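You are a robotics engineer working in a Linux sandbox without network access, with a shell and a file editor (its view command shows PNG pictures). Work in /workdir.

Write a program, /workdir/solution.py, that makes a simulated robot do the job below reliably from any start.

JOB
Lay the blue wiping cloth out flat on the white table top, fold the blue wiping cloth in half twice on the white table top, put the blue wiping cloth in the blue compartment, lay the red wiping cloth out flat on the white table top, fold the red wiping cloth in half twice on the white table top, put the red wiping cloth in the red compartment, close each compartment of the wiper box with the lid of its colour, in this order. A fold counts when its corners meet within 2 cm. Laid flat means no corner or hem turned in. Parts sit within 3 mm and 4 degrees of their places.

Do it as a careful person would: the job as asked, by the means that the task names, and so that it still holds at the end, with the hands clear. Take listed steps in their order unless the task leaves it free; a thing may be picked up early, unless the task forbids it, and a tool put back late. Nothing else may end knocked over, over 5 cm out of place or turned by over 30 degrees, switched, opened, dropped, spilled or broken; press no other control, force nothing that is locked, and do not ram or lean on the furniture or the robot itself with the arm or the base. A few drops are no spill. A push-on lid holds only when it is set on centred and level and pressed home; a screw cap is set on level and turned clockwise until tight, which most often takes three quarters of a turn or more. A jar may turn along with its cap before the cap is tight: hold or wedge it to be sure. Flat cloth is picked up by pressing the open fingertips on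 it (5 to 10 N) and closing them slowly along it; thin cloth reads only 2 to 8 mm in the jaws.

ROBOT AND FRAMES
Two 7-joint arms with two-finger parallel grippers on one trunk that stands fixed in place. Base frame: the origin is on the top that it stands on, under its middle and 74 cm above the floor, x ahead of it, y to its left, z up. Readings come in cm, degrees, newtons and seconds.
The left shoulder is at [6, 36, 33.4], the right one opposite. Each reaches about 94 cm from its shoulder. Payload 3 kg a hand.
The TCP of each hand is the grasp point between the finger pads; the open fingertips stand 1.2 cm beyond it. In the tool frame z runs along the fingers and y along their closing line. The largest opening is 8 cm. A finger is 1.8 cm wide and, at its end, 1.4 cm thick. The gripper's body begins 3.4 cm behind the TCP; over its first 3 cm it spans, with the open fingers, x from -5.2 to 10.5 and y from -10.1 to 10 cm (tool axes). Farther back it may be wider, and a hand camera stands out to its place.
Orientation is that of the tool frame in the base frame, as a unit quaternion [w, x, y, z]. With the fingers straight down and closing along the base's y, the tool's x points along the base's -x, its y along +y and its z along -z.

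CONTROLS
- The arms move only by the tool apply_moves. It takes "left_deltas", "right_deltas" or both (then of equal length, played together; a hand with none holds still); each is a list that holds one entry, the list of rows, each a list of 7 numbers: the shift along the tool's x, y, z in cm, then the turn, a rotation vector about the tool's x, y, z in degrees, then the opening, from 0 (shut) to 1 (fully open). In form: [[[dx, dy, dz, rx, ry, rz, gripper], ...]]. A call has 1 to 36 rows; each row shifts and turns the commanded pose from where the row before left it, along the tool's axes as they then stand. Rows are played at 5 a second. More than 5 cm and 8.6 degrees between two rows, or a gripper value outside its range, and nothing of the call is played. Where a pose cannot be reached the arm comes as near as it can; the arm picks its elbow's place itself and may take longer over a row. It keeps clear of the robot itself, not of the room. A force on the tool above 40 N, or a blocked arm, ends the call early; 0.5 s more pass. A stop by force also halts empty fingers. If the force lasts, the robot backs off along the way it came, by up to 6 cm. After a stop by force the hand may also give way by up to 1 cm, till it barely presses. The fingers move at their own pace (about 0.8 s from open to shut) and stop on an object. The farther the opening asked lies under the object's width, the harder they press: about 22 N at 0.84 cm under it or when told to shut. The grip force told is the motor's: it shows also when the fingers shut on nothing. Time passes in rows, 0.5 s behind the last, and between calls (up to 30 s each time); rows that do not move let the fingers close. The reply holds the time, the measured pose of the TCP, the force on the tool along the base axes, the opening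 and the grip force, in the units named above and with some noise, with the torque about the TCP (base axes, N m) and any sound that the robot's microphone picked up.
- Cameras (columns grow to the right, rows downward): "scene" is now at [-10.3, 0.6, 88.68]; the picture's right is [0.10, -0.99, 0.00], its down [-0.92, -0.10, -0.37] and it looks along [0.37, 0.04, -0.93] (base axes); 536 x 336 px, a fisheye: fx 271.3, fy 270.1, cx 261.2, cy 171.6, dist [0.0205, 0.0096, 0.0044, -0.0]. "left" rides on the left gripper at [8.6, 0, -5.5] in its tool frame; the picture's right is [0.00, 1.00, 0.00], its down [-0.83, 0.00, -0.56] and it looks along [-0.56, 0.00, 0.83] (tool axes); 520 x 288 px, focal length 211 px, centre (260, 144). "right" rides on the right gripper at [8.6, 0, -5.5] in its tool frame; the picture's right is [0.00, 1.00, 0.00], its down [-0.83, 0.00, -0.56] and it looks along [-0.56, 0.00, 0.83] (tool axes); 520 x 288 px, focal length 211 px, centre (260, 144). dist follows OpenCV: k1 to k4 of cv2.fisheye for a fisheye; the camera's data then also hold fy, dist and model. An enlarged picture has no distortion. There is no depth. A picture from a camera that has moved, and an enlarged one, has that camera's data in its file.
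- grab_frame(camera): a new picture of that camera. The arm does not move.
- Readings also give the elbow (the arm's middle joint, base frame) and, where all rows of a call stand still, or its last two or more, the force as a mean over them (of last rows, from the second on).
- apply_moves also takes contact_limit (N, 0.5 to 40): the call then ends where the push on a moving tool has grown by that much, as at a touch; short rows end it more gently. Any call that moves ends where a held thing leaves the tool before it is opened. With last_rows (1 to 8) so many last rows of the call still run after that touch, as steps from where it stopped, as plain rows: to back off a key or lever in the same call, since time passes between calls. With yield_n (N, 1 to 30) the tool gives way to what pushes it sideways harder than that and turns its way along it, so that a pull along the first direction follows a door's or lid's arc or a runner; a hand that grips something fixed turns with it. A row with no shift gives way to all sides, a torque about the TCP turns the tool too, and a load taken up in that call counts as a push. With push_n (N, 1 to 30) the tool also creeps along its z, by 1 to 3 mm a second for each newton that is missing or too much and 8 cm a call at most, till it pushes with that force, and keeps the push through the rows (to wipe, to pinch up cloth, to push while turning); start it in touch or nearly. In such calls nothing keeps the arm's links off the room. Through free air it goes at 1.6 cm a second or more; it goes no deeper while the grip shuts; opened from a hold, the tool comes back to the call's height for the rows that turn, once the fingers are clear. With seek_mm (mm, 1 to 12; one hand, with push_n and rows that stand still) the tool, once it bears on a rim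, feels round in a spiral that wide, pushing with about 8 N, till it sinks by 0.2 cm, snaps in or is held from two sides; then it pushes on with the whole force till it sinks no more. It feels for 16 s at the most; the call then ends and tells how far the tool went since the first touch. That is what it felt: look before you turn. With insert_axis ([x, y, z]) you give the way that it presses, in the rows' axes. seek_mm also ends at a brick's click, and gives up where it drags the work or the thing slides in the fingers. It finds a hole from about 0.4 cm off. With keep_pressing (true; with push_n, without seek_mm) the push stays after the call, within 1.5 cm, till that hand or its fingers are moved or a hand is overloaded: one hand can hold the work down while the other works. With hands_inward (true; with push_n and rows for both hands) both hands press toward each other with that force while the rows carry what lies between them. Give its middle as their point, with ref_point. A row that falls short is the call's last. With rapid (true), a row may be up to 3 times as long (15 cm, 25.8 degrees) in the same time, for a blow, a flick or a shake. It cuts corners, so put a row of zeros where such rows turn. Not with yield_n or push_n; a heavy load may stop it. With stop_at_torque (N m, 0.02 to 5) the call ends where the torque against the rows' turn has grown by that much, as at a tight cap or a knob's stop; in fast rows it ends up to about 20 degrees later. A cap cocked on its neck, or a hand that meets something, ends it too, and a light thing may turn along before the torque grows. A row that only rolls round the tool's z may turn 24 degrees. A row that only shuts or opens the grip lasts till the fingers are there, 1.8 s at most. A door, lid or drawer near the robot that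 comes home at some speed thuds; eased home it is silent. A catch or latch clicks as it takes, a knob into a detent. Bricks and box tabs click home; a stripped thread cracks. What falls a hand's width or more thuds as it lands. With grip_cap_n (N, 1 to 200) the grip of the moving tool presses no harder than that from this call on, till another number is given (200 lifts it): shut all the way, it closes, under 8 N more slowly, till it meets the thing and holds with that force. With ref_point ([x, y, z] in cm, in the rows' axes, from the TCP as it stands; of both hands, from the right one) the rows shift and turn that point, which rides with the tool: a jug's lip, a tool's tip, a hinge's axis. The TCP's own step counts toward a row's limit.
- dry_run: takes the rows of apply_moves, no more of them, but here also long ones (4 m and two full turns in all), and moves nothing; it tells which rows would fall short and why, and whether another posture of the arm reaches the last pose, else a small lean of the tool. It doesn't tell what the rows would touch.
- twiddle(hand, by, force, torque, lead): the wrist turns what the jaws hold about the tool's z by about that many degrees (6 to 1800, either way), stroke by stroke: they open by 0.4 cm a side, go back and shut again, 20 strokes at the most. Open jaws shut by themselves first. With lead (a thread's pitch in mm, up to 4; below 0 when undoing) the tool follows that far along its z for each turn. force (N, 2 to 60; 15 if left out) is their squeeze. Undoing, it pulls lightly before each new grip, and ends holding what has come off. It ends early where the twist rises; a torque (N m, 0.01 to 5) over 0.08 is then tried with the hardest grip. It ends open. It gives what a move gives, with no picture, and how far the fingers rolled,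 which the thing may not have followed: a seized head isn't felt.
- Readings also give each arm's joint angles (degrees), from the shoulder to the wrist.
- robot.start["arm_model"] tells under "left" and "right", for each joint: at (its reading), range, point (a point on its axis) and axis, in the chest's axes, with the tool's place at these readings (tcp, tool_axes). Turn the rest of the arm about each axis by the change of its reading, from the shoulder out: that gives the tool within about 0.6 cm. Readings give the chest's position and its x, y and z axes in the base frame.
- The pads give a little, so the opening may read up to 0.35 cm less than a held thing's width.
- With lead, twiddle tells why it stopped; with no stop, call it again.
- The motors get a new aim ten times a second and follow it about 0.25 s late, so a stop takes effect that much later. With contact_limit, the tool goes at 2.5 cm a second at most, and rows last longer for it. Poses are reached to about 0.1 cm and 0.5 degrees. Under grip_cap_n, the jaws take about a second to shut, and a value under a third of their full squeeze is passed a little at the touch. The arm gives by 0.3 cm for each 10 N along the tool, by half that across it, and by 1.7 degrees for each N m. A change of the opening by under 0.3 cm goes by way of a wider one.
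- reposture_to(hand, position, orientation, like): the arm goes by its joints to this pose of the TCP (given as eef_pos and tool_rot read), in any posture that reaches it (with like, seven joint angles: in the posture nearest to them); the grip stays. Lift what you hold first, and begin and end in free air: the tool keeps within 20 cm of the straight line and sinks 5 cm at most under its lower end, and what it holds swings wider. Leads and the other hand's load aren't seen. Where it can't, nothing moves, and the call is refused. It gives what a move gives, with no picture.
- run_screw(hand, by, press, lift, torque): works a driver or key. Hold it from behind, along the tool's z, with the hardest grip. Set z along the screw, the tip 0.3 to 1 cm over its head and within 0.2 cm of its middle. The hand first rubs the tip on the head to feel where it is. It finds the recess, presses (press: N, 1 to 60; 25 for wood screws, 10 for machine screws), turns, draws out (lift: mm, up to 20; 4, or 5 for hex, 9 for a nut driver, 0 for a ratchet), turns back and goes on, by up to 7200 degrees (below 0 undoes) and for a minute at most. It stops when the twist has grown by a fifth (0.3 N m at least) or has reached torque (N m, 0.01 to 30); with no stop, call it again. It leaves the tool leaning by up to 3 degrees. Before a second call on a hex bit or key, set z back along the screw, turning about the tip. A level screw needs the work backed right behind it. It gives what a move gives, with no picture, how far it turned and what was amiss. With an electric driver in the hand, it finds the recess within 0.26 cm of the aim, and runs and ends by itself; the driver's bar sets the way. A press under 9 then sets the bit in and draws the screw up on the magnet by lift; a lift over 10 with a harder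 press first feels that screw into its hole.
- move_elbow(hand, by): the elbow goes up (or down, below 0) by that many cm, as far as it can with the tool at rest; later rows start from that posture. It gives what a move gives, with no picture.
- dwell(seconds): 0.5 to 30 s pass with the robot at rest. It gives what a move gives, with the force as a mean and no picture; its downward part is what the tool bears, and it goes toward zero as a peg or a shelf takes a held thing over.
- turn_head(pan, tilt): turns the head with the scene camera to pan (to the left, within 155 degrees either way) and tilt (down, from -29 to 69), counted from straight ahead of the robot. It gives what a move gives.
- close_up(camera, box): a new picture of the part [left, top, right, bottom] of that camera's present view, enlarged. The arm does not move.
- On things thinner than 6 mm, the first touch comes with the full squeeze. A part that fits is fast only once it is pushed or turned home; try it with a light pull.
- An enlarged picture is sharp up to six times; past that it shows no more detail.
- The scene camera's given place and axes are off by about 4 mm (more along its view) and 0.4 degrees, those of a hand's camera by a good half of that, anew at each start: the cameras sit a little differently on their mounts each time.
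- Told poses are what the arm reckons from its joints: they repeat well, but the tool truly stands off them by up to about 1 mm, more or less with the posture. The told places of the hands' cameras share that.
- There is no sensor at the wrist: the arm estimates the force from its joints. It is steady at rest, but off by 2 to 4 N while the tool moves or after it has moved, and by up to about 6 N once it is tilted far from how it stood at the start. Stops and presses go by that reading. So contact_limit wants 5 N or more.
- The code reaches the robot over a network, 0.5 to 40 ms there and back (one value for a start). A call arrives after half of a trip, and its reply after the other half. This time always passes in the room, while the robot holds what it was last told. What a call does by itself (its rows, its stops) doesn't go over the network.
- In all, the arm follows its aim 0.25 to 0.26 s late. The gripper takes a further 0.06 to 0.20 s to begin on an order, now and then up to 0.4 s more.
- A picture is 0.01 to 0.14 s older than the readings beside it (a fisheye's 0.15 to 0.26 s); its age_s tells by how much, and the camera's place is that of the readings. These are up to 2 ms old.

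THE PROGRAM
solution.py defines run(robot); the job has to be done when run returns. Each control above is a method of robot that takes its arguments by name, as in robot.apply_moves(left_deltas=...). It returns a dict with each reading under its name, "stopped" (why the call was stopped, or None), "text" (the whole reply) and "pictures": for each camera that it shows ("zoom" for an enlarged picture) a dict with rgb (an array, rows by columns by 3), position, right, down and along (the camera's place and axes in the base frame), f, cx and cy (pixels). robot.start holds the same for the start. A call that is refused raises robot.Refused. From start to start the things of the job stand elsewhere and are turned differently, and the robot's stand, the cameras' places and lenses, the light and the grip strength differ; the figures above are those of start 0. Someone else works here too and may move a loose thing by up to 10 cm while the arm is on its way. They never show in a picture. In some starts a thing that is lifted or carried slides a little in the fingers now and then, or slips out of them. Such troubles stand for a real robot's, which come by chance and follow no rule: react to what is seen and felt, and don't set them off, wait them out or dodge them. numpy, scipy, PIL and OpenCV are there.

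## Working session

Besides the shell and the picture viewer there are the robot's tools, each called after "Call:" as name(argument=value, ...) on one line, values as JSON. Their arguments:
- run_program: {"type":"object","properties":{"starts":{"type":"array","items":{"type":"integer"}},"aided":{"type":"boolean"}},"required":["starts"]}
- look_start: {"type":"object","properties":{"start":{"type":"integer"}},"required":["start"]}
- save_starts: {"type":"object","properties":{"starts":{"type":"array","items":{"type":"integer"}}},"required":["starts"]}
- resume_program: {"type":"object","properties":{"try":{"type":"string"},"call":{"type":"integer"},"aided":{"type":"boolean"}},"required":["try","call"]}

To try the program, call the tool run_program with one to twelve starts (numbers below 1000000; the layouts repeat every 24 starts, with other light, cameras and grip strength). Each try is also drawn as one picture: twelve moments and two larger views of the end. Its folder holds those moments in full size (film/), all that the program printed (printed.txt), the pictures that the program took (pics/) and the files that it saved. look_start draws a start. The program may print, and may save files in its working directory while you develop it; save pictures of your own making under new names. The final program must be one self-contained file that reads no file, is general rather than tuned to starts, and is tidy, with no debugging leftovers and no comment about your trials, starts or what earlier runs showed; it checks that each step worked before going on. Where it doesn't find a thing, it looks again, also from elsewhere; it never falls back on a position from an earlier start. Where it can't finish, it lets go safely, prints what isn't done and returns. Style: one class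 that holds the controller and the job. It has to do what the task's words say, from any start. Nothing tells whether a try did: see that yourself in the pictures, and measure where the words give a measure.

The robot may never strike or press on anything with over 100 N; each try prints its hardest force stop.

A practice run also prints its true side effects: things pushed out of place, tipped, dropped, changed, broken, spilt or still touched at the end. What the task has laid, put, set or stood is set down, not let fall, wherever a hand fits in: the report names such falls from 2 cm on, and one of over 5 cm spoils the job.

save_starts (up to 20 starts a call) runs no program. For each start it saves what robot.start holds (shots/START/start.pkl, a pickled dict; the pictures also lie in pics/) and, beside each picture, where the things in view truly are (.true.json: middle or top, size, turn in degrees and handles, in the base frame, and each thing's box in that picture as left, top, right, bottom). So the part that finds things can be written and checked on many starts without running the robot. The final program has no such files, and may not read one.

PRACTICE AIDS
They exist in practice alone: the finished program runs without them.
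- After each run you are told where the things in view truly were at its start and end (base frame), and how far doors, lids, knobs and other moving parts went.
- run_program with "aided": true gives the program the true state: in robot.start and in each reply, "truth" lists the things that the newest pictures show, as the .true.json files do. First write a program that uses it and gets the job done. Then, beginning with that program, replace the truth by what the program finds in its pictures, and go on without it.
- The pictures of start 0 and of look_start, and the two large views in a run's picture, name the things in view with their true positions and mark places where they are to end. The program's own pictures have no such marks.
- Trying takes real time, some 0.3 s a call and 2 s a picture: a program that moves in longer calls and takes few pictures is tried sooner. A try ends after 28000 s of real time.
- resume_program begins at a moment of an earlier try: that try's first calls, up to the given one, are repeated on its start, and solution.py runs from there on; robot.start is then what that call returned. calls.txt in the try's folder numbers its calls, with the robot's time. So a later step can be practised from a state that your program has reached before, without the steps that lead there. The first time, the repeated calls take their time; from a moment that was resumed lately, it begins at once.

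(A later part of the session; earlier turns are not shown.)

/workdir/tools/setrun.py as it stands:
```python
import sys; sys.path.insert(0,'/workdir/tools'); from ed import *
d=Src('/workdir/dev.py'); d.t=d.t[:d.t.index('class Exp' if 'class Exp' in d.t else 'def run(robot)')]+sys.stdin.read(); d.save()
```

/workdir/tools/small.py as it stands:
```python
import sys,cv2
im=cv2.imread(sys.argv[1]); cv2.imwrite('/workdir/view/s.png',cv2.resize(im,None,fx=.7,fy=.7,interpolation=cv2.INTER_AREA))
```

```bash
cd /workdir && sed -n 420,800p core.py
```

```text
        return pad if np.abs(places).max() < 9.2 and places[:, 0].max() < 8.4 else None

    # ------------------------------------------------------------------ handling cloth

    def grasp_pose(self, hand, xy, closing, yaw_near=None, lean=(0, 0), gap=4):
        """The pose above a pinch that closes along that line, or None where the hand cannot work."""
        yaw = nearest_turn(bearing(closing) - 90, -70 * SIDE[hand] if yaw_near is None else yaw_near, 180)
        body = max((x * heading(yaw) + y * across(heading(yaw)))[1] for x in (-10.5, 5.2) for y in (-10, 10))
        easy = self.easy_lean(hand, xy)
        if (not 19 < np.linalg.norm(xy - SHOULDER[hand]) < 76 or abs(easy @ unit(closing)) > 12
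                or xy[0] > self.table_end - 2 or xy[1] + body > self.box_side):
            return None
        return pose(xy, 10, yaw, easy @ heading(yaw) * heading(yaw) + lean, gap)

    def sight_cloth(self, hand, cloth):
        """A top view by the hand's camera, with how well it knows the cloth again and how far off from where it was seen."""
        xy = self.aim[hand][:2]
        view = self.mark_cloth(self.top_view(self.picture(hand), xy - 7, xy + 6.95, 10, cloth.height), cloth.colour)
        expected = cv2.getRectSubPix(cloth.plain.astype(np.float32), (190, 190), tuple((xy - 0.05 - cloth.low) * 10))
        blurred = [cv2.GaussianBlur(layer.astype(np.float32), (0, 0), 2.5) for layer in (expected, view.plain)]
        match = cv2.resize(cv2.matchTemplate(*blurred, cv2.TM_CCOEFF_NORMED), (255, 255), interpolation=cv2.INTER_CUBIC)
        _, view.likeness, _, place = cv2.minMaxLoc(match)
        view.shift = (127 - np.array(place)) / 50
        return view

    def line_offset(self, view, colour, spot, closing):
        """How far from the spot, along the closing line, the white line lies that runs between the fingers."""
        offsets = np.linspace(-0.9, 0.9, 37)
        points = spot + offsets[:, None] * closing + np.linspace(-0.5, 0.5, 9)[:, None, None] * across(closing)
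        tints = self.sample(view, self.tint(view, colour), points).mean(0)
        return np.average(offsets, weights=np.maximum(np.median(tints) - tints, 1e-3) ** 2)

    def true_spots(self, grasps, cloth, on_line):
        """Where the hands' cameras see the spots that were chosen in a view of the cloth; None if it has moved."""
        views = {hand: self.sight_cloth(hand, cloth) for hand in grasps}
        best = max(views.values(), key=lambda view: view.likeness)
        if best.likeness < 0.7 or min(view.likeness for view in views.values()) < 0.55:
            return None
        self.scene_shift = np.clip(self.scene_shift + 0.7 * best.shift, -2, 2)
        spots = {}
        for hand, view in views.items():
            closing = across(heading(grasps[hand][3]))
            spot = grasps[hand][:2] + best.shift + (view.likeness > 0.9) * (view.shift - best.shift) @ closing * closing
            spots[hand] = spot + (on_line and self.line_offset(view, cloth.colour, spot, closing)) * closing
        return spots

    def pinch(self, grasps, cloth=None, thickness=0.0, force=8, slowly=False, draw=(0, 0), nested=False):
        """Press the open fingertips on the cloth and shut them; with a view of it, check and trim the aim first."""
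        if not self.travel(grasps):
            return False
        spots = self.true_spots(grasps, cloth, slowly) if cloth else {hand: grasp[:2] for hand, grasp in grasps.items()}
        if not spots:
            return False
        hover = TOUCH + thickness + 0.8
        self.move({hand: [pose(xy, hover + 2), pose(z=hover)] for hand, xy in spots.items()}, step=3, hold=1)
        self.press(spots, TOUCH + thickness, force)
        if nested:
            self.shut(grasps, self.neck, slowly)
            for _ in range(self.times):
                self.tighten("left", TOUCH + thickness, force)
            if self.lift:
                self.move({hand: [pose(z=self.position(hand)[2] + self.lift)] for hand in grasps})
            self.move({hand: [pose(gap=0)] for hand in grasps})
        else:
            self.shut(grasps, 0, slowly, draw)
        self.move({hand: [pose(z=self.position(hand)[2] + 1.5, gap=0)] for hand in grasps})
        return self.holding(grasps)

    def tighten(self, hand, height, force):
        """Draw the outer of two nested loops down onto the inner one: a light touch takes only the upper layer along."""
        self.move({hand: [pose(z=self.position(hand)[2] + self.up)]})
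        self.move({hand: [pose(gap=gap) for gap in np.linspace(self.neck, self.neck + self.back, 4)[1:]]})
        self.press({hand: self.aim[hand][:2].copy()}, height, force)
        self.shut([hand], self.neck, slowly=True)

    def press(self, spots, height, force):
        """Lower hands that hover over these spots to that height, and on until each bears with about that force."""
        def load(hand):
            give = self.position(hand)[2] - self.aim[hand][2]
            return (give / GIVE + self.state[hand + "_wrist_force"][2]) / 2

        for hand in spots:
            self.aim[hand][:3] = self.position(hand) - (0, 0, GIVE * max(0, self.state[hand + "_wrist_force"][2] - 4))
        wanted = {hand: force + np.clip(load(hand), -2, 2) for hand in spots}
        steps = {hand: self.aim[hand][2] - height if load(hand) < 5 else 0 for hand in spots}
        for _ in range(6):
            self.move({hand: [pose(xy, max(0.8, self.aim[hand][2] - steps[hand]))] for hand, xy in spots.items()}, step=0.3)
            steps = {hand: (wanted[hand] - load(hand)) * GIVE * 1.2 for hand in spots}
            if all(abs(step) < 0.08 for step in steps.values()):
                break

    def shut(self, hands, gap, slowly, draw=(0, 0)):
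        """Shut the jaws to that gap while the hands go on by draw. Rows at rest wait for the fingers, which is slower."""
        def strokes():
            return int(max(0, max(map(self.width, hands)) - gap) / (0.4 if any(draw) else 0.65)) + 1

        changes = {hand: pose(draw, 0 if slowly else 0.03, 0, (0, 0), gap - self.aim[hand][6]) for hand in hands}
        paths = {hand: self.aim[hand] + np.linspace(0, change, strokes() + 1) for hand, change in changes.items()}
        for _ in range(7):
            if self.move({hand: path[-strokes():] for hand, path in paths.items()}):
                break
            for path in paths.values():
                path[:, 2] += 0.05

    def holding(self, hands):
        return all(self.width(hand) > EMPTY for hand in hands)

    def let_go(self):
        """Set whatever the hands still hold down on the work place, and open them."""
        shut = [hand for hand in HANDS if self.aim[hand][6] < 1]
        if not shut:
            return
        if any(self.holding([hand]) and self.aim[hand][2] > 7 for hand in shut):
            shift = (self.table_end - 20, self.lane) - np.mean([self.aim[hand][:2] for hand in shut], 0)
            self.move({hand: [pose(self.aim[hand][:2] + shift), pose(z=5)] for hand in shut}, step=3)
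        self.move({hand: [pose(gap=6), pose(z=max(self.aim[hand][2], 10))] for hand in shut})

    def lead_pair(self, stations, splay=0, **options):
        """Lead both hands, as far apart as they are, through poses of their middle; at a yaw of 0 they stand abreast."""
        apart = self.aim["left"][:2] - self.aim["right"][:2]
        half = np.linalg.norm(apart) / 2 - 0.05
        paths = {hand: [] for hand in HANDS}
        for station, hand in product(stations, HANDS):
            outward = SIDE[hand] * across(heading(station[3]))
            yaw = self.aim[hand][3] + station[3] - bearing(-across(apart))
            paths[hand].append(pose(station[:2] + half * outward, station[2], yaw, station[4:6] + splay * outward, station[6]))
        return self.move(paths, **options)

    def carry_pair(self, goal, splay=0):
        """Lift what both hands hold and carry it, evenly taut, to that pose of their middle."""
        start = (self.aim["left"] + self.aim["right"]) / 2
        start[3] = bearing(across(self.aim["right"][:2] - self.aim["left"][:2]))
        stations = np.linspace(start, goal, 7)
        stations[:, :2] = start[:2] + np.linspace(0, 1, 7)[:, None] ** 1.5 * (goal - start)[:2]
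        stations[:, 2] = np.interp(range(7), [0, 4], [start[2], goal[2]])
        return self.lead_pair(stations[1:], splay, hold=3) and self.holding(HANDS)

    def release_pair(self, station, way, splay):
        """Open both hands and move them on, so that the rear fingers stroke the pinched edge flat; then lift them."""
        self.held_edge = way
        lean = min(0, 1.5 * station[4:6] @ way) * way
        stations = [pose(station[:2] + ahead * way, station[2] + rise, station[3], lean + share * (station[4:6] - lean), 3.2)
                    for ahead, rise, share in ((0.5, 0, 1), (3, -0.2, 0.4), (6, -0.3, 0), (5, 5, 0), (-8, 8, 0))]
        return self.lead_pair(stations[:3], splay, step=1.3) and self.lead_pair(stations[3:], splay)

    def draw_in(self, length, height, y, splay=0, turn=0):
        """Let that length of cloth hang just past the table's far edge and draw it in: the edge wipes its hems out."""
        edge = np.array([self.table_end, y])
        above = pose(edge + 4 * AHEAD, length + 3.5, 0, (-10, 0), 0)
        ramp = ((4, 0.65 * length), (-0.1 * length, 0.4 * length), (-0.5 * length, height + 0.08 * length))
        stations = [pose(edge + x * AHEAD, z, 0, (-20, 0), 0) for x, z in ramp]
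        if turn:
            pivot = edge - (length - 2) * AHEAD - 14 * LEFT
            stations += [pose(pivot + 14 * across(heading(yaw)), height, yaw, -20 * heading(yaw), 0)
                         for yaw in np.linspace(0, turn, 5)]
            stations += [stations[-1] + pose(-6 * heading(turn), 0, 0, (0, 0), 0)]
        else:       # near the trunk the wrists have to lean away from it
            stations += [pose(edge - (length + 4) * AHEAD, height, 0, (np.interp(length, [13, 27], [-20, 8]), 0), 0)]
        if self.carry_pair(above, splay) and self.lead_pair(stations, splay, step=2.5) and self.holding(HANDS):
            return self.release_pair(stations[-1], -heading(turn), splay)
        # Whichever hand still has the cloth must haul all of it up, or it would slide off the table.
        inward = (self.table_end - 20 - (self.aim["left"][0] + self.aim["right"][0]) / 2) * AHEAD
        self.move({hand: [pose(self.aim[hand][:2] + inward, 36, lean=SIDE[hand] * splay * LEFT)] for hand in HANDS}, step=3)
        return False

    @staticmethod
    def arm_room(right, left):
        """How near either hand comes to the line from the other shoulder to its hand."""
        shares = np.linspace(0, 1, 40)[:, None]
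        return min(np.linalg.norm(SHOULDER[hand] + shares * (own - SHOULDER[hand]) - other, axis=1).min()
                   for hand, own, other in (("right", right, left), ("left", left, right)))

    def hem_plan(self, hem):
        """Pinches for both hands on a hem, as clear of its ends as there is room; None if there is too little."""
        outs, alongs = hem.places.T
        for inset in (4.7, 3.5, 2.3):
            ends = [np.argmin(np.abs(alongs - end) - 0.2 * outs) for end in (alongs.min() + inset, alongs.max() - inset)]
            spots = [hem.middle + (min(outs[end], 2.3 if hem.free else 7) - 0.9) * hem.outward
                     + alongs[end] * across(hem.outward) for end in ends]
            right, left = max(spots, spots[::-1], key=lambda pair: self.arm_room(*pair))
            room, along = self.arm_room(right, left), unit(left - right)
            splay = np.clip(2 * (21 - room), 0, 15)
            yaw = nearest_turn(bearing(along), 90, 360)
            grasps = {hand: self.grasp_pose(hand, xy, hem.outward, yaw - 90 - 90 * SIDE[hand], SIDE[hand] * splay * along)
                      for hand, xy in zip(HANDS, (right, left))}
            needed = 12 if along[1] > 0.5 and right[0] + left[0] > 72 else 13.8
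            if room > needed and all(grasp is not None for grasp in grasps.values()):
                worth = np.ptp(alongs) + hem.squares + 2 * hem.free + 2 * along[1] - 6 * hem.outward @ self.held_edge
                return SimpleNamespace(grasps=grasps, splay=splay, worth=worth)
        return None

    def tip_grasp(self, hand, cloth, origin, least=0):
        """A pinch behind the tip that lies farthest from the origin, by choice a sharp and flat one; or None."""
        choices = []
        for tip in cv2.convexHull(cv2.approxPolyDP(cloth.outline, 1.0, True))[:, 0]:
            ring = tip + 4 * heading(np.arange(0, 360, 5)).T
            covered = ring[self.sample(cloth, cloth.mask, ring) > 0]
            if len(covered) < 6:
                continue
            inward = unit(covered.mean(0) - tip)
            spot = tip + 3.2 * inward
            # Cloth rises between the fingers best when they close along its weave.
            weave = [axis for facet in cloth.facets for axis in facet.axes
                     if np.linalg.norm(facet.middles - spot, axis=1).min() < 2]
            closing = max(weave, key=lambda axis: abs(axis @ across(inward)), default=across(inward))
            grasp = self.grasp_pose(hand, spot, closing, self.outward_yaw(hand, inward))
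            if grasp is not None and np.linalg.norm(spot - origin) > least:
                worth = np.linalg.norm(tip - origin) + 4 * bool(weave) - 0.12 * max(18, len(covered))
                choices.append((worth + 2 * self.chance.random(), grasp))
        return max(choices, key=lambda choice: choice[0], default=(0, None))[1]

    @staticmethod
    def outward_yaw(hand, inward):
        """The yaw that has the hand's camera over the tip of the cloth, as far as the wrist turns."""
        return -SIDE[hand] * np.clip(nearest_turn(-SIDE[hand] * bearing(inward), 70, 360), 20, 120)

    def pinch_tip(self, hand, cloth, origin, least=0):
        """Pinch a tip of the cloth, and try it again with wider jaws if they come up empty."""
        grasp = self.tip_grasp(hand, cloth, origin, least)
        return grasp is not None and any(self.pinch({hand: np.r_[grasp[:6], gap]}, thickness=0.2) for gap in (4, 5.5))

    def open_up(self, cloth):
        """Trail the cloth out from one of its tips; unless that frees a hem, spread it between this tip and its tail."""
        if not self.pinch_tip("right", cloth, cloth.middle + 3 * self.held_edge):
            return False
        end = np.array([self.table_end - 16, self.lane - 25])
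        trail = [pose(end + before * LEFT, height) for before, height in TRAIL]
        hang = [pose(np.maximum(self.aim["right"][:2], (44, -np.inf)), 20, lean=(0, 0)),
                pose(end + 25 * LEFT, 43, 90), pose(trail[0][:2], 41)]
        if not (self.move({"right": hang}, step=4, hold=4) and self.move({"right": trail}, step=3.5)):
            return False
        self.held_edge = -LEFT
        cloth = self.find_cloth(cloth.colour)
        if not cloth or any(hem.free > 2 and self.hem_plan(hem) for hem in self.hems(cloth)):
            return True
        if not self.pinch_tip("left", cloth, end, 15):
            return False
        apart = np.linalg.norm(self.aim["left"][:2] - end)
        return self.draw_in(np.interp(apart, [25, 35], [27, 21]), 2.8, self.lane + 1)

    def stroke(self, cloth):
        """Stroke outward over each place where the edge of a nearly flat cloth is turned in."""
        square, done = self.rectangle(cloth, (6, 6)), []
        for depth, point in sorted(zip(square.depths, square.border), key=lambda entry: entry[0]):
            if depth > -1.2 or any(np.linalg.norm(point - other) < 8 for other in done):
                continue
            done.append(point)
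            outward = unit(point - square.middle)
            hand = min(HANDS, key=lambda hand: abs(np.linalg.norm(point - SHOULDER[hand]) - 50))
            start = self.grasp_pose(hand, point - min(16, 5 - 2 * depth) * outward, across(outward), gap=0)
            if start is not None and self.travel({hand: start}):
                self.move({hand: [pose(z=TOUCH + 1)]})
                self.move({hand: [pose(z=TOUCH + 0.2), pose(point + outward), pose(z=3)]}, step=0.8)
            self.park()
        return bool(done)

    def corner_stands_up(self, cloth):
        """Look from beyond it at the far right corner, which both folds leave on top with nothing to weigh it down."""
        square = self.rectangle(cloth, (6, 6))
        corner = max(square.border, key=lambda point: point @ (AHEAD - LEFT))
        outward = unit(corner - square.middle)
        self.move({"right": self.arc("right", pose(corner + 7 * outward, 15, bearing(-outward), (0, 0), 8), 15)}, hold=2)
        seen = self.read_cloth(self.top_view(self.picture("right"), corner - 12, corner + 12, 10), cloth.colour)
        if not seen or not seen.facets:
            return False
        inner = corner - 10.25 * outward
        inner = min(seen.facets[0].middles, key=lambda middle: np.linalg.norm(middle - inner))
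        self.shortfall = 10.25 - ((seen.outline - inner) @ outward).max()
        return self.shortfall > 1.7

    def clear_work_place(self, colour, cloth):
        """Set the other cloth aside if it is in the way and there is room; tell whether anything was tried."""
        outline = self.rough_outline(colour)
        aside = np.array([self.table_end - 17, self.lane - 42])
        if outline is None or not ((outline[:, 0] > 18) & (outline[:, 1] > self.lane - 26)).any():
            return False
        if cloth.outline[:, 1].min() < self.lane - 31 or cloth.middle[1] < self.lane - 12:
            return False
        spot = outline.mean(0)
        spot = SHOULDER["right"] + unit(spot - SHOULDER["right"]) * max(21, np.linalg.norm(spot - SHOULDER["right"]))
        if self.pinch({"right": self.grasp_pose("right", spot, across(spot - SHOULDER["right"]), 40, gap=7)}, thickness=0.4, force=3):
            via = SHOULDER["right"] + 24 * AHEAD
            self.move({"right": [pose(z=12), pose(via, 14, 0, self.easy_lean("right", via) * 1.2),
                                 pose(aside + 4 * AHEAD, 14, lean=(0, 0)), pose(aside, 5)]})
        return True

    def smooth(self, cloth, afresh, misses):
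        """Spread the cloth from a hem, by choice the one across from the last; else open it up."""
        plans = list(filter(None, map(self.hem_plan, self.hems(cloth))))
        if not plans or afresh:
            return self.open_up(cloth)
        plan = max(plans, key=lambda plan: plan.worth + (5 + 10 * misses) * self.chance.random())
        return self.pinch(plan.grasps, cloth) and self.draw_in(27, 2.4, self.lane + 3.5, plan.splay)

    def fold(self, cloth, layers):
        """Lift the cloth by both ends of its middle line and lay the two hanging halves down together."""
        if layers == 1:
            shape = self.rectangle(cloth, (6, 6))
            crease, reach, gap, splay = max(shape.axes, key=lambda axis: abs(axis[1])), 13.2, 3.8, 0
        else:
            shape = self.rectangle(cloth, (6, 3))
            crease, reach, gap, splay = shape.axes[1], 6.1, self.gap2, 16
        crease = crease * np.sign(crease[1])
        grasps = {hand: self.grasp_pose(hand, shape.middle + reach * SIDE[hand] * crease, across(crease),
                                        bearing(crease) - 90 - 90 * SIDE[hand], splay * SIDE[hand] * crease, gap)
                  for hand in HANDS}
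        if any(grasp is None for grasp in grasps.values()) or self.arm_room(*(grasps[hand][:2] for hand in HANDS)) < 11:
            return False
        if not self.pinch(grasps, cloth, 0.2 * (layers - 1), 6 + 2 * layers, slowly=True, nested=layers > 1):
            return False
        if layers == 1:     # the strip is turned so that both hands reach its own middle line
            return self.draw_in(13, 2.6, self.lane + 6, turn=45)
        return self.draw_in(13, 3, self.lane, splay)

    def stow(self, pad):
        """Take the folded cloth by its spine and draw it, always borne from below, over the wall into its compartment."""
        seat, spine = self.find_seat(pad.view.colour), pad.spine
        if not seat:
            return False
        lean = np.linalg.norm(self.easy_lean("left", seat.middle))
        grasp = self.grasp_pose("left", pad.middle + self.bite * spine, spine, bearing(-across(spine)), 2 * spine - lean * across(spine), 4.8)
        if grasp is None or not self.pinch({"left": grasp}, pad.view, 0.4 + lean / 100, draw=-2.4 * spine):
            return False
        way = across(heading(seat.angle))
        turn = [pose(pad.middle + 4.5 * heading(yaw + 90) + 8 * share * way, 5, yaw, lean * heading(yaw))
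                for share, yaw in np.linspace((0, grasp[3]), (1, seat.angle), 5)]
        arrived = self.move({"left": turn + [pose(seat.middle + ahead * way, z) for ahead, z in STOW_LAY]}, step=1.6)
        self.held_edge = heading(self.aim["left"][3] + 90)
        return arrived and self.move({"left": [pose(gap=2.5), pose(), pose(z=12)]}, step=1.5)

    def lies_stowed(self, colour):
        """Whether the folded cloth lies clear of the walls of its compartment, with no hem slipped out from under it."""
        camera = self.look_down(self.seats[colour].middle)
        seat = self.read_seat(camera, self.seats[colour])
        if not seat:
            return False
        view = self.top_view(camera, seat.middle - 11, seat.middle + 11, 10, 1.3)
        pad = self.read_cloth(view, colour) and self.read_pad(view)
        if not pad:
            return False
        walls = np.transpose([heading(seat.angle), heading(seat.angle + 90)])
        bright = view.image.min(2)
        white = np.argwhere((bright > 1.95 * np.median(bright[view.plain > 0])).T) / view.scale + view.low
        from_wall = OPENING / 2 - np.abs((white - seat.middle) @ walls).max(1)
        white = white[(from_wall > -0.6) & (np.abs(from_wall - 0.3) > 0.35)]       # the foot of the walls is pale too
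        corners = pad.middle + 7.5 * (WAYS + np.roll(WAYS, 1, 0)) @ pad.axes
        self.extents = [np.percentile(np.abs((white - pad.middle) @ pad.axes.T), 99.95), np.abs((corners - seat.middle) @ walls).max()]
        return self.extents[0] < 9.3 and self.extents[1] < OPENING / 2 + 1.3

    def fetch_back(self, colour):
        """Lift a cloth that has come undone out of its compartment and bring it back to the work place."""
        seat = self.seats[colour]
        lean = np.linalg.norm(self.easy_lean("left", seat.middle))
        spot = seat.middle - 2 * self.chance.random() * LEFT
        grasp = pose(spot, 12, seat.angle - 40, 1.2 * lean * heading(seat.angle - 40), 6)
        if self.pinch({"left": grasp}, thickness=0.5 + lean / 100):
            self.move({"left": [pose(z=15), pose(spot + 8 * AHEAD, 40, lean=(20, 0)),
                                pose((self.table_end - 20, self.lane), lean=(0, 0))]}, step=2.5)

    # ------------------------------------------------------------------ box and lids

    def fit_square(self, view, layer, middle, angle, side, edges=(0, 90, 180, 270)):
        """Settle a square onto the edges where a layer falls off outward; None unless they are all there."""
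        turns, alongs = (grid.ravel() for grid in np.meshgrid(edges, np.linspace(-7, 7, 11), indexing="ij"))
        for reach in (2.5, 1.0, 0.5):
            outward, sideways = heading(angle + turns).T, heading(angle + turns + 90).T
            depths = np.arange(-reach, reach, 0.025)
            points = middle + (side / 2 + depths[:, None, None]) * outward + alongs[:, None] * sideways
            profiles = np.mean([self.sample(view, layer, points + slide * sideways) for slide in np.arange(-0.6, 0.7, 0.1)], 0)
            falls = profiles[:-8] - profiles[8:]
            offsets = depths[falls.argmax(0) + 4]
            effects = np.c_[outward, -np.radians(alongs), np.full(len(turns), 0.5)]
            change = np.zeros(4)
            for tolerance in (2, 1, 0.5, 0.25, 0.12, 0.06, 0.06):
                weights = 1 / np.hypot(tolerance, offsets - effects @ change)
                change = np.linalg.lstsq(effects * weights[:, None], offsets * weights, rcond=None)[0]
            middle, angle, side = middle + change[:2], angle + change[2], side + change[3]
        seen = (np.abs(offsets - effects @ change) < 0.2) & (falls.max(0) > 0.04)
        seen = seen.reshape(len(edges), -1).mean(1).min()
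        return SimpleNamespace(middle=middle, angle=angle, side=side, seen=seen) if seen > 0.5 else None
```

```bash
cd /workdir && sed -n 800,1200p core.py; cat dev.py
```

```text
    def look_down(self, xy, z=21, yaw=0):
        """A picture of the left hand's camera from straight above that point."""
        self.move({"left": self.arc("left", pose(xy + 4 * heading(yaw), z, yaw, 34 * heading(yaw), 8), 15)}, hold=2)
        return self.picture("left")

    def read_seat(self, camera, guess):
        """The opening of a compartment, which is darker than its rim."""
        view = self.top_view(camera, guess.middle - 14, guess.middle + 14, 20, RIM)
        seat = self.fit_square(view, -view.image.min(2), guess.middle, guess.angle, OPENING)
        return seat if seat and abs(seat.side - OPENING) < 0.6 else None

    def squares_in_sight(self, camera, colour, height):
        """Rough places of the squares of that colour: a lid, turned as its dark handle is, or a compartment."""
        view = self.top_view(camera, (0, self.lane + 10), (self.table_end + 10, self.lane + 100), 5, height)
        bright, tint = view.image.max(2), self.tint(view, colour)
        centre = (np.argwhere(disc(51)) - 25) / 5
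        squares = []
        for outline in self.outlines(view, self.painted(view, colour, 0.15), 150):
            middle, sides, angle = cv2.minAreaRect(outline)
            levels = self.sample(view, bright, middle + centre)
            handle = centre[(levels < 0.8 * np.median(levels)) & (self.sample(view, tint, middle + centre) < 0.12)]
            has_handle = len(handle) > 80
            bar = bearing(np.linalg.eigh(np.cov(handle.T))[1][:, 1]) if has_handle else 0
            if 16 < min(sides) and max(sides) < 25:
                squares.append(SimpleNamespace(middle=np.array(middle), angle=nearest_turn(angle, bar, 90),
                                               side=np.mean(sides), has_handle=has_handle))
        return squares

    def search(self, colour, has_handle):
        """Look over the box and what lies beside it, from one place after the other."""
        for x, y in ((36, 24), (28, 38), (46, 36), (36, 8)):
            camera = self.look_down(np.array([x, self.box_side + y]), 38)
            yield from (square for square in self.squares_in_sight(camera, colour, 1) if square.has_handle == has_handle)

    def find_seat(self, colour):
        """The exact place of an open compartment, or None."""
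        for guess in chain([self.seats[colour]], self.search(colour, False)):
            seat = self.read_seat(self.look_down(guess.middle), guess)
            if seat:
                self.seats[colour] = seat
                return seat
        return None

    def calibrate(self):
        """See one compartment from opposite turns of the hand: what differs is the error of its camera."""
        for hand in HANDS:
            self.centre_camera(hand)
        seat = self.find_seat("blue")
        cameras = [self.look_down(seat.middle, yaw=yaw) for yaw in (90, -90)] if seat else []
        seen = [self.read_seat(camera, seat) for camera in cameras]
        if seen and all(seen):
            error = (seen[1].middle - seen[0].middle) / 2
            nearer = (cameras[0]["position"][2] - RIM) * (1 - 2 * OPENING / (seen[0].side + seen[1].side))
            self.hand_errors["left"] += [error @ cameras[0]["right"][:2], error @ cameras[0]["down"][:2], nearer]

    def read_lid(self, camera, colour, guess, height, edges=(0, 90, 180, 270)):
        """The exact place of a lid, with the height of its plate from how large it looks."""
        view = self.top_view(camera, guess.middle - 15, guess.middle + 15, 20, height)
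        chroma = view.image[..., 2 * (colour == "blue")] - view.image[..., 1]
        lid = self.fit_square(view, chroma, guess.middle, guess.angle, guess.side, edges)
        if lid:
            place = camera["position"] + (np.r_[lid.middle, height] - camera["position"]) * LID / lid.side
            lid.middle, lid.top, lid.colour = place[:2], place[2], colour
        return lid

    def find_lid(self, colour, near=None):
        """A lid as seen from straight above it, or None."""
        for guess in chain(filter(None, [near]), self.search(colour, True)):
            above = guess.middle
            for _ in range(3):
                camera = self.look_down(above)
                lids = [square for square in self.squares_in_sight(camera, colour, 3) if square.has_handle]
                if not lids:
                    break
                lid = self.read_lid(camera, colour, lids[0], 3)
                if lid and np.linalg.norm(lid.middle - above) < 3:
                    return lid
                above = lids[0].middle
        return None

    @staticmethod
    def lid_grip(place, top, gap):
        """The pose on the handle of a lid at that place; the wrist leans along the handle, away from the shoulder."""
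        yaw = nearest_turn(place.angle, bearing(place.middle - SHOULDER["left"]) - 5, 180)
        return pose(place.middle, top + 1.95, yaw, 28 * heading(yaw), gap)

    def held_lid(self, colour):
        """Where the lid in the hand is, by the three edges that the hand's camera sees; None if it is not there."""
        aim = self.aim["left"]
        guess = SimpleNamespace(middle=aim[:2], angle=aim[3], side=LID)
        if not 1 < self.width("left") < 2.5:
            return None
        return self.read_lid(self.picture("left"), colour, guess, aim[2] - 1.95, edges=(90, 180, 270))

    def move_lid(self, lid, place, top):
        """Take a lid by its handle, trim it over that place, press it down there lightly and let it go."""
        if (self.travel({"left": self.lid_grip(lid, lid.top + 5, 5)}, 15)
                and self.move({"left": [self.lid_grip(lid, lid.top, 5)]}, step=2, contact_limit=12)
                and self.move({"left": [pose(gap=0)]}) and self.held_lid(lid.colour)):
            self.move({"left": self.arc("left", self.lid_grip(place, RIM + 4, 0), RIM + 6.5)}, step=2.5)
            self.move({"left": [self.lid_grip(place, top + 2, 0)]}, step=1.5, hold=1, contact_limit=12)
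            held = self.held_lid(lid.colour)
            trim = place.middle - held.middle if held else 0
            self.move({"left": [pose(place.middle + trim, top + 3.4), pose(z=top + 1.55)]}, step=0.25, contact_limit=10)
        self.move({"left": [pose(gap=5), pose(), pose(z=15)]}, step=2.5)

    def close(self, colour):
        """Set the lid on its compartment until it is seen to sit there, centred and home."""
        for _ in range(9):
            lid = self.find_lid(colour, self.lids.get(colour))
            if not lid:
                return False
            if lid.top < 3:
                self.lid_rests.setdefault(colour, lid)
                place, top = self.find_seat(colour), SEATED
                lid = self.find_lid(colour, lid)
            elif np.linalg.norm(lid.middle - self.seats[colour].middle) < 0.25 and abs(lid.top - SEATED) < 0.25:
                return True
            else:           # it sits badly and hides its seat, so it goes back to the table first
                place, top = self.lid_rests.get(colour), LID_TOP
            if not lid or not place:
                return False
            self.move_lid(lid, place, top)
            self.lids[colour] = place
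        return False

    # ------------------------------------------------------------------ the job

    def put_away(self, colour, other):
        """Look at the cloth and take the step that its shape calls for, until it lies in its compartment."""
        misses = clearings = spreads = turn_overs = 0
        folds, stroked = self.folds0, False       # a shape counts as folded only if the steps before have led to it
        self.held_edge = LEFT
        for _ in range(self.rounds):
            self.park()
            cloth = self.find_cloth(colour)
            if not cloth:
                if misses > 4:
                    return False
                self.fetch_back(colour)
                misses, folds = misses + 1, 0
                continue
            if other and clearings < 4 and self.clear_work_place(other, cloth):
                clearings += 1
                continue
            stuck = misses % 4 == 3
            flat = not stuck and self.fits(cloth, (6, 6), 1.75 if stroked else 1.35, 2.0)
            stroked = not flat and not stroked and self.fits(cloth, (6, 6), 2.3, 2.0) and self.stroke(cloth)
            if stroked:
                continue
            if flat and turn_overs < 2 and self.corner_stands_up(cloth):
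                flat, turn_overs = False, turn_overs + 1
            pad = folds == 2 and not stuck and cloth.area < 280 and self.neat_pad(cloth)
            if pad:
                worked = self.stow(pad)
                if worked and self.lies_stowed(colour):
                    return True
            elif folds and not stuck and self.fits(cloth, (6, 3), 1.5, 1.4):
                worked, folds = self.fold(cloth, 2), 2
            elif flat:
                worked, folds = self.fold(cloth, 1), 1
            else:
                self.park()
                spreads = 0 if cloth.area > 600 else spreads + 1
                worked, folds = self.smooth(cloth, stuck or spreads % 5 == 4, misses % 4), 0
            misses = 0 if worked else misses + 1
        return False

    def get_ready(self):
        """Clear the view, find the box and true up the hand cameras."""
        self.park()
        for pan in (0, 25, -15, 45):
            self.call("turn_head", pan=pan, tilt=58)
            if self.survey():
                self.calibrate()
                return True
        return False

    def run(self):
        steps = [("find the wiper box", self.get_ready),
                 ("flatten, fold and put away the blue cloth", self.put_away, "blue", "red"),
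                 ("flatten, fold and put away the red cloth", self.put_away, "red", None),
                 ("close the blue compartment", self.close, "blue"),
                 ("close the red compartment", self.close, "red"),
                 ("see that the blue lid still sits", self.close, "blue")]
        try:
            while steps and steps[0][1](*steps[0][2:]):
                steps.pop(0)
        except self.robot.Refused as refusal:
            print("The robot refused a move:", refusal)
        self.park()
        for name, *_ in steps:
            print("Not done:", name)


def run(robot):
    WiperJob(robot).run()

import time, pickle, os, traceback
def R(x, n=1):
    return str(np.round(np.asarray(x, float), n).tolist()).replace(' ', '')
class Dev(WiperJob):
    rounds = 40; cap = 1e9; folds0 = 0; extents = shortfall = 0; neck = 1.6; back = 1.6; up = 0.15; times = 1; lift = 0.3; stop_at_hang = False; beyond = 0.3; bite = 6.2; bites = None; gap2 = 8; reach2 = 6.1; accept = False; variants = None
    def __init__(s, robot):
        s.lf = open('log.txt', 'w'); s.t0 = time.time(); s.n = 0; s.k = 0; s.truth = {}
        if 'left_eef_pos' not in robot.start: robot.start.update(robot.dwell(seconds=0.5))
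        super().__init__(robot)
    def go(s, f=None, **k):
        s.__dict__.update(k)
        try: (f or Dev.run)(s)
        except TimeoutError: pass
        except Exception: s.log('>> ev CRASH'); s.log(traceback.format_exc()); print('crash')
    def log(s, *a): print('[%d %.0f|%.0f]' % (s.k, s.state['time_s'], time.time() - s.t0), *a, file=s.lf, flush=True)
    def call(s, control, **a):
        s.k += 1
        if s.state['time_s'] > s.cap: raise TimeoutError
        try: r = super().call(control, **a)
        except s.robot.Refused as e: s.log('>> REFUSED', control, e); raise
        if isinstance(r.get('truth'), list): s.truth.update({t['name']: t for t in r['truth']})
        if control in ('apply_moves', 'reposture_to'):
            for h in HANDS:
                if h + '_deltas' in a or a.get('hand') == h:
                    s.log(control[:3], h[0], R(r[h + '_eef_pos'], 2), 'F', R(r[h + '_wrist_force'], 0), 'w', r[h + '_gripper_width'], 'q', R(r[h + '_joint angles'], 0).replace('.0', ''))
            if r['stopped']: s.log('>> STOP', r['stopped'][:90])
            for l in r['text'].split('\n'):
                if 'reach' in l or 'sound' in l or 'heard' in l: s.log('>> !', l[:200])
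        return r
    def tru(s, colour):
        t = s.truth.get(colour + ' wiping cloth')
        if not t: return ''
        c = np.array(t['own_corners']); d = np.sort(np.linalg.norm(c[:, None] - c, axis=2), 1)
        return 'open %.2f top %.1f pair %.1f all %.1f %s' % (t['lies_open'], t['top_z'], d[:, 1].max(), d.max(), R(c))
    def save(s, view, name, marks=()):
        im = np.clip(view.image * 190, 0, 255).astype(np.uint8)
        for p, c in marks: cv2.circle(im, tuple(int(v) for v in (np.asarray(p)[:2] - view.low) * view.scale), 4, c, -1)
        s.n += 1; cv2.imwrite('v%02d_%s.png' % (s.n, name), im.transpose(1, 0, 2)[::-1, ::-1, ::-1])
    def find_cloth(s, colour):
        c = super().find_cloth(colour)
        if c:
            t = s.truth.get(colour + ' wiping cloth')
            s.save(c, 'c%d' % s.k, [(m, (0, 255, 0)) for f in c.facets for m in f.middles] + [(p, (255, 0, 255)) for p in (t['own_corners'] if t else [])])
            q = [(k, s.rectangle(c, k)) for k in ((6, 6), (6, 3), (3, 3))]
            s.log('>> see v%02d' % s.n, 'area %.0f' % c.area, [len(f.cells) for f in c.facets], *['%s lack %.1f exc %.1f' % (k, r.lack, r.excess) for k, r in q if r], s.tru(colour))
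        return c
    def sight_cloth(s, hand, cloth):
        r = super().sight_cloth(hand, cloth); s.log('> shift', hand, R(r.shift, 2), '%.2f' % r.likeness); return r
    def line_offset(s, *a):
        r = super().line_offset(*a); s.log('> line %.2f' % r); return r
    def pinch(s, grasps, *a, **k):
        r = super().pinch(grasps, *a, **k); s.log('>> pinch', r, *['%s %s w%.2f' % (h[0], R(g[[0, 1, 3]], 0).replace('.0', ''), s.width(h)) for h, g in grasps.items()]); return r
    def survey(s):
        r = super().survey(); s.log('> survey' if r else '> NO survey', s.seats and s.box_side, s.table_end); return r
    def tt(s, n):
        t = s.truth.get(n); return '%s %s yaw %s tilt %s' % (n, R(t.get('centre', t.get('top'))), t['yaw'], t.get('tilt')) if t else ''
    def read_seat(s, camera, guess):
        r = super().read_seat(camera, guess); s.log('>> seat', r and R([*r.middle, r.angle, r.side], 2), s.tt('wiper box')); return r
    def read_lid(s, camera, colour, *a, **k):
        r = super().read_lid(camera, colour, *a, **k); s.log('>> lid', r and R([*r.middle, r.angle, r.top], 2), s.tt(colour + ' lid'), s.tt('wiper box')); return r
    def calibrate(s):
        super().calibrate(); s.log('>> calib', R(list(s.hand_errors.values()), 2))
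    def lies_stowed(s, colour):
        s.extents = 0; r = super().lies_stowed(colour)
        s.save(s.top_view(s.state['pictures']['left'], s.seats[colour].middle - 13, s.seats[colour].middle + 13, 10, 1.2), 'box%d' % s.k); s.log('>> inbox', r, R(s.extents), s.tru(colour))
        return r or s.accept
    def stroke(s, q): s.log('>> stroke'); return super().stroke(q)
    def fetch_back(s, c): s.log('>> fetch'); return super().fetch_back(c)
    folding = None
    def corners(s): return np.array(s.truth[s.folding + ' wiping cloth']['own_corners'])
    def fold(s, c, n):
        v = {k: np.random.default_rng().choice(c) for k, c in (s.variants or {}).items() if n == 2}; s.__dict__.update(v)
        s.log('>> fold%d' % n, *v.values()); s.folds0 = 0; s.layers = n
        if s.truth: s.folding = c.colour; s.c0 = s.corners()
        try: return super().fold(c, n)
        finally: s.folding = None
    filming = False; shots = ()
    def shot(s, hands):
        if not s.filming: return
        s.shots += tuple(cv2.resize(s.call('close_up', camera=h, box=[185, 148, 335, 288])['pictures']['zoom']['rgb'], (225, 210), interpolation=cv2.INTER_AREA) for h in hands)
        L = list(s.shots) + [s.shots[0] * 0] * (-len(s.shots) % 6)
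        cv2.imwrite('shots.png', (255 * (np.vstack([np.hstack(L[i:i + 6]) for i in range(0, len(L), 6)])[:, :, ::-1] / 255) ** .6).astype(np.uint8))
    rising = False
    def drawn(s, name):
        cr = unit(s.position('left')[:2] - s.position('right')[:2]); s.order = o = np.lexsort((-s.c0[:, 2], (s.c0 - s.position('left'))[:, :2] @ across(cr) > 0)); D = (s.corners() - s.c0)[o, :2]
        s.log('> shut', name, s.width('right'), s.width('left'), 'drawn', R(D @ across(cr)), 'side', R(D @ cr)); s.shot(['left'])
    def shut(s, hands, gap, *a, **k):
        super().shut(hands, gap, *a, **k)
        if s.folding and s.layers == 2: s.drawn('g%.1f' % gap)
    def stow(s, pad):
        if s.bites: s.bite = np.random.default_rng().choice(s.bites)
        s.log('> bite', s.bite); return super().stow(pad)
    def carry_pair(s, *a):
        if s.folding:
            cr = unit(s.position('left')[:2] - s.position('right')[:2]); m = (s.position('left') + s.position('right'))[:2] / 2
            s.log('> drawn', R((s.c0[:, :2] - m) @ across(cr)), R((s.c0[:, :2] - m) @ cr), R((s.corners()[:, :2] - m) @ across(cr)), R((s.corners()[:, :2] - m) @ cr))
        if s.folding and s.layers == 2: s.drawn('up')
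        r = super().carry_pair(*a)
        if s.folding: s.log('> hang', s.width('right'), s.width('left'), R(s.corners()))
        if s.folding and s.layers == 2:
            s.shot(['left']); c = s.corners()[s.order] - s.position('left'); s.log('>> in', R(14.9 - np.hypot(c[:, 0], c[:, 2])))
            if s.stop_at_hang: raise TimeoutError
        return r
    def neat_pad(s, c):
        s.extents = 0; r = super().neat_pad(c); s.save(s.top_view(s.state['pictures']['left'], c.middle - 12, c.middle + 12, 10, 0.9), 'pad%d' % s.k)
        s.log('>> pad', bool(r), R(s.extents), s.tru(c.colour))
        if not r and s.accept and np.max(s.extents) < 11 and np.max(s.extents) > 0: return s.last_pad
        return r
    def read_pad(s, v): s.last_pad = super().read_pad(v); return s.last_pad
    def corner_stands_up(s, c):
        s.shortfall = -9; r = super().corner_stands_up(c); t = s.truth.get(c.colour + ' wiping cloth')
        s.log('>> ev cor%.1f' % s.shortfall + ('(%.1f)' % max(t['own_corners'], key=lambda p: p[0] - p[1])[2] if t else '')); return r
    def clear_work_place(s, *a):
        r = super().clear_work_place(*a)
        if r: s.log('>> ev clr')
        return r
    def move_lid(s, lid, *a): s.log('>> ev lid'); return super().move_lid(lid, *a)
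    def close(s, c):
        r = super().close(c); s.log('>> ev %s%s@%.0f' % (c, 'OK' if r else 'FAIL', s.state['time_s'])); return r
class Exp(Dev):
    box = [160, 128, 360, 288]; splay = 16
    def rows(s, hands, gaps, rises=0, slides=0):
        n = len(gaps); rises = np.linspace(0, rises, n + 1)[1:]; slides = np.linspace(0, slides, n + 1)[1:]
        return s.move({h: [pose(s.aim[h][:2] + d * SIDE[h] * s.crease, s.aim[h][2] + r, gap=min(g, s.aim[h][6]) if gaps[-1] <= gaps[0] else g) for g, r, d in zip(gaps, rises, slides)] for h in hands})
    def to(s, hands, gap, rise=0, slide=0, rep=1):
        g0 = max(s.aim[h][6] for h in hands); n = max(1, int(abs(g0 - gap) / 0.5)); return s.rows(hands, np.repeat(np.linspace(g0, gap, n + 1)[1:], rep), rise, slide)
    def shot(s, hands):
        s.shots += tuple(cv2.resize(s.call('close_up', camera=h, box=s.box)['pictures']['zoom']['rgb'], (400, 320), interpolation=cv2.INTER_AREA) for h in hands)
        L = list(s.shots) + [s.shots[0] * 0] * (-len(s.shots) % 4)
        cv2.imwrite('shots.png', (255 * (np.vstack([np.hstack(L[i:i + 4]) for i in range(0, len(L), 4)])[:, :, ::-1] / 255) ** 0.6).astype(np.uint8))
    def look(s, name, hands=('left',)):
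        s.shot(hands); D = (s.corners() - s.c0)[s.order, :2]
        s.log('> T', name, s.width('right'), s.width('left'), R(D @ across(s.crease)), R(D @ s.crease))
def run(robot):
    s = Exp(robot); s.park(); s.survey(); col = 'blue'; rng = np.random.default_rng()
    s.folding = col; s.c0 = c0 = s.corners(); s.crease = crease = heading(41.3); L = across(crease); mid = np.array([41.1, -2.9]) + rng.uniform(-.12, .12, 2)
    s.order = order = np.lexsort((-c0[:, 2], (c0[:, :2] - mid) @ L > 0)); Lh, Rh = ['left'], ['right']; z0 = {}
    def begin(gap, splay=16, reach=(6.1, 6.1), off=0, F=10):
        s.splay = splay
        g = {h: s.grasp_pose(h, mid + r * SIDE[h] * crease + off * (h == 'left') * L, L, bearing(crease) - 90 - 90 * SIDE[h], splay * SIDE[h] * crease, gp) for h, r, gp in zip(HANDS, reach, np.broadcast_to(gap, 2))}
        s.travel(g); s.move({h: [pose(z=4.4), pose(z=2.4)] for h in HANDS}, step=3, hold=1)
        s.press({h: g[h][:2] for h in HANDS}, 1.6, F); z0.update({h: s.position(h)[2] for h in HANDS})
    def up(r, l, step=0.5): s.move({h: [pose(z=z0[h] + u)] for h, u in zip(HANDS, (r, l)) if u is not None}, step=step)
    def hang():
        dz = s.aim['right'][2] - s.aim['left'][2]
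        s.move({h: [pose(z=s.aim[h][2] + 15)] for h in HANDS}, step=2, hold=3); s.shot(HANDS); c = s.corners()[order] - s.position('left')
        s.log('>> in', s.width('right'), s.width('left'), R(14.9 - np.hypot(c[:, :2] @ L, c[:, 2])), 'y', R(c[:, :2] @ crease))
    def again(gap, hands=HANDS, F=10):
        s.move({h: [pose(z=z0[h] + 0.9), pose(gap=gap)] for h in hands}); s.press({h: s.aim[h][:2].copy() for h in hands}, 1.6, F)
    def shut(hands=HANDS): s.move({h: [pose(gap=0)] for h in hands})
    def prs(hands=Lh, F=10): s.press({h: s.aim[h][:2].copy() for h in hands}, 1.6, F)
    def opn(g, hands=Lh): s.move({h: [pose(gap=g)] for h in hands})
    def say(name): D = (s.corners() - s.c0)[s.order, :2]; s.log('> T', name, s.width('right'), s.width('left'), R(D @ L), s.state['left_eef_pos'][2], s.state['left_wrist_force'][2])
    def G(h, y, gap, splay=16): return s.grasp_pose(h, mid + y * crease, L, bearing(crease) - 90 - 90 * SIDE[h], splay * SIDE[h] * crease, gap)
    def down(hands, F=10):
        s.move({h: [pose(z=4.4), pose(z=2.4)] for h in hands}, step=3, hold=1); prs(hands, F); z0.update({h: s.position(h)[2] for h in hands})
    def lay():
        s.draw_in(13, 3, s.lane, s.splay); s.park(); s.find_cloth(col); c = s.corners()[order]; c[:, :2] -= c[:, :2].mean(0); s.log('>> res', R(c.T))
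    begin((5.6,4.4),20,(3.8,6.2)); s.to(Rh,4.4); s.to(HANDS,2.2); s.look('2.2'); s.to(Rh,1.2); shut(Rh); up(None,.8); opn(5); s.look('0'); up(1.5,1.2); s.look('1.5'); up(3,1.5); s.look('3'); up(4.5,2); s.look('4.5'); s.to(Lh,1.5); s.look('1.5'); shut(); hang()
```

```bash
cd /workdir && ls; ls old tools; ls -d */ | head -20; ls tries 2>/dev/null | tr '\n' ' ' | cut -c1-3000; cat tools/h.sh tools/r.sh
```

```text
base.py
core.py
dev.py
exp.py
old
pics
runs
shots
solution.py
start0
tools
view
old:
base.py
core_0100.py
core_030.py
core_040.py
core_046.py
exp.py

tools:
cz.py
ds.py
ed.py
exp_f2.py
exp_g.py
exp_h.py
exp_pad.py
exp_page.py
exp_par.py
exp_stow.py
f2stat.py
flatstat.py
h.sh
hang.py
kin.py
last.sh
lg.sh
m.py
off.py
ov.py
overview.py
par.py
pg.sh
r.sh
rect.py
rl.py
setrun.py
sm.py
small.py
stowstat.py
old/
pics/
runs/
shots/
start0/
tools/
view/
python3 - "$1" <<'P' | python3 /workdir/tools/setrun.py
import sys; print(open('/workdir/tools/exp_h.py').read().replace('STEPS', sys.argv[1].replace('\n', '\n    ')))
P
d=$(ls -d /workdir/runs/* | tail -1); date +%T; grep -E "> T|>> in|>> res|STOP|CRASH|> shut" $d/log.txt | cut -c1-120; python3 /workdir/tools/small.py $d/shots.png
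```

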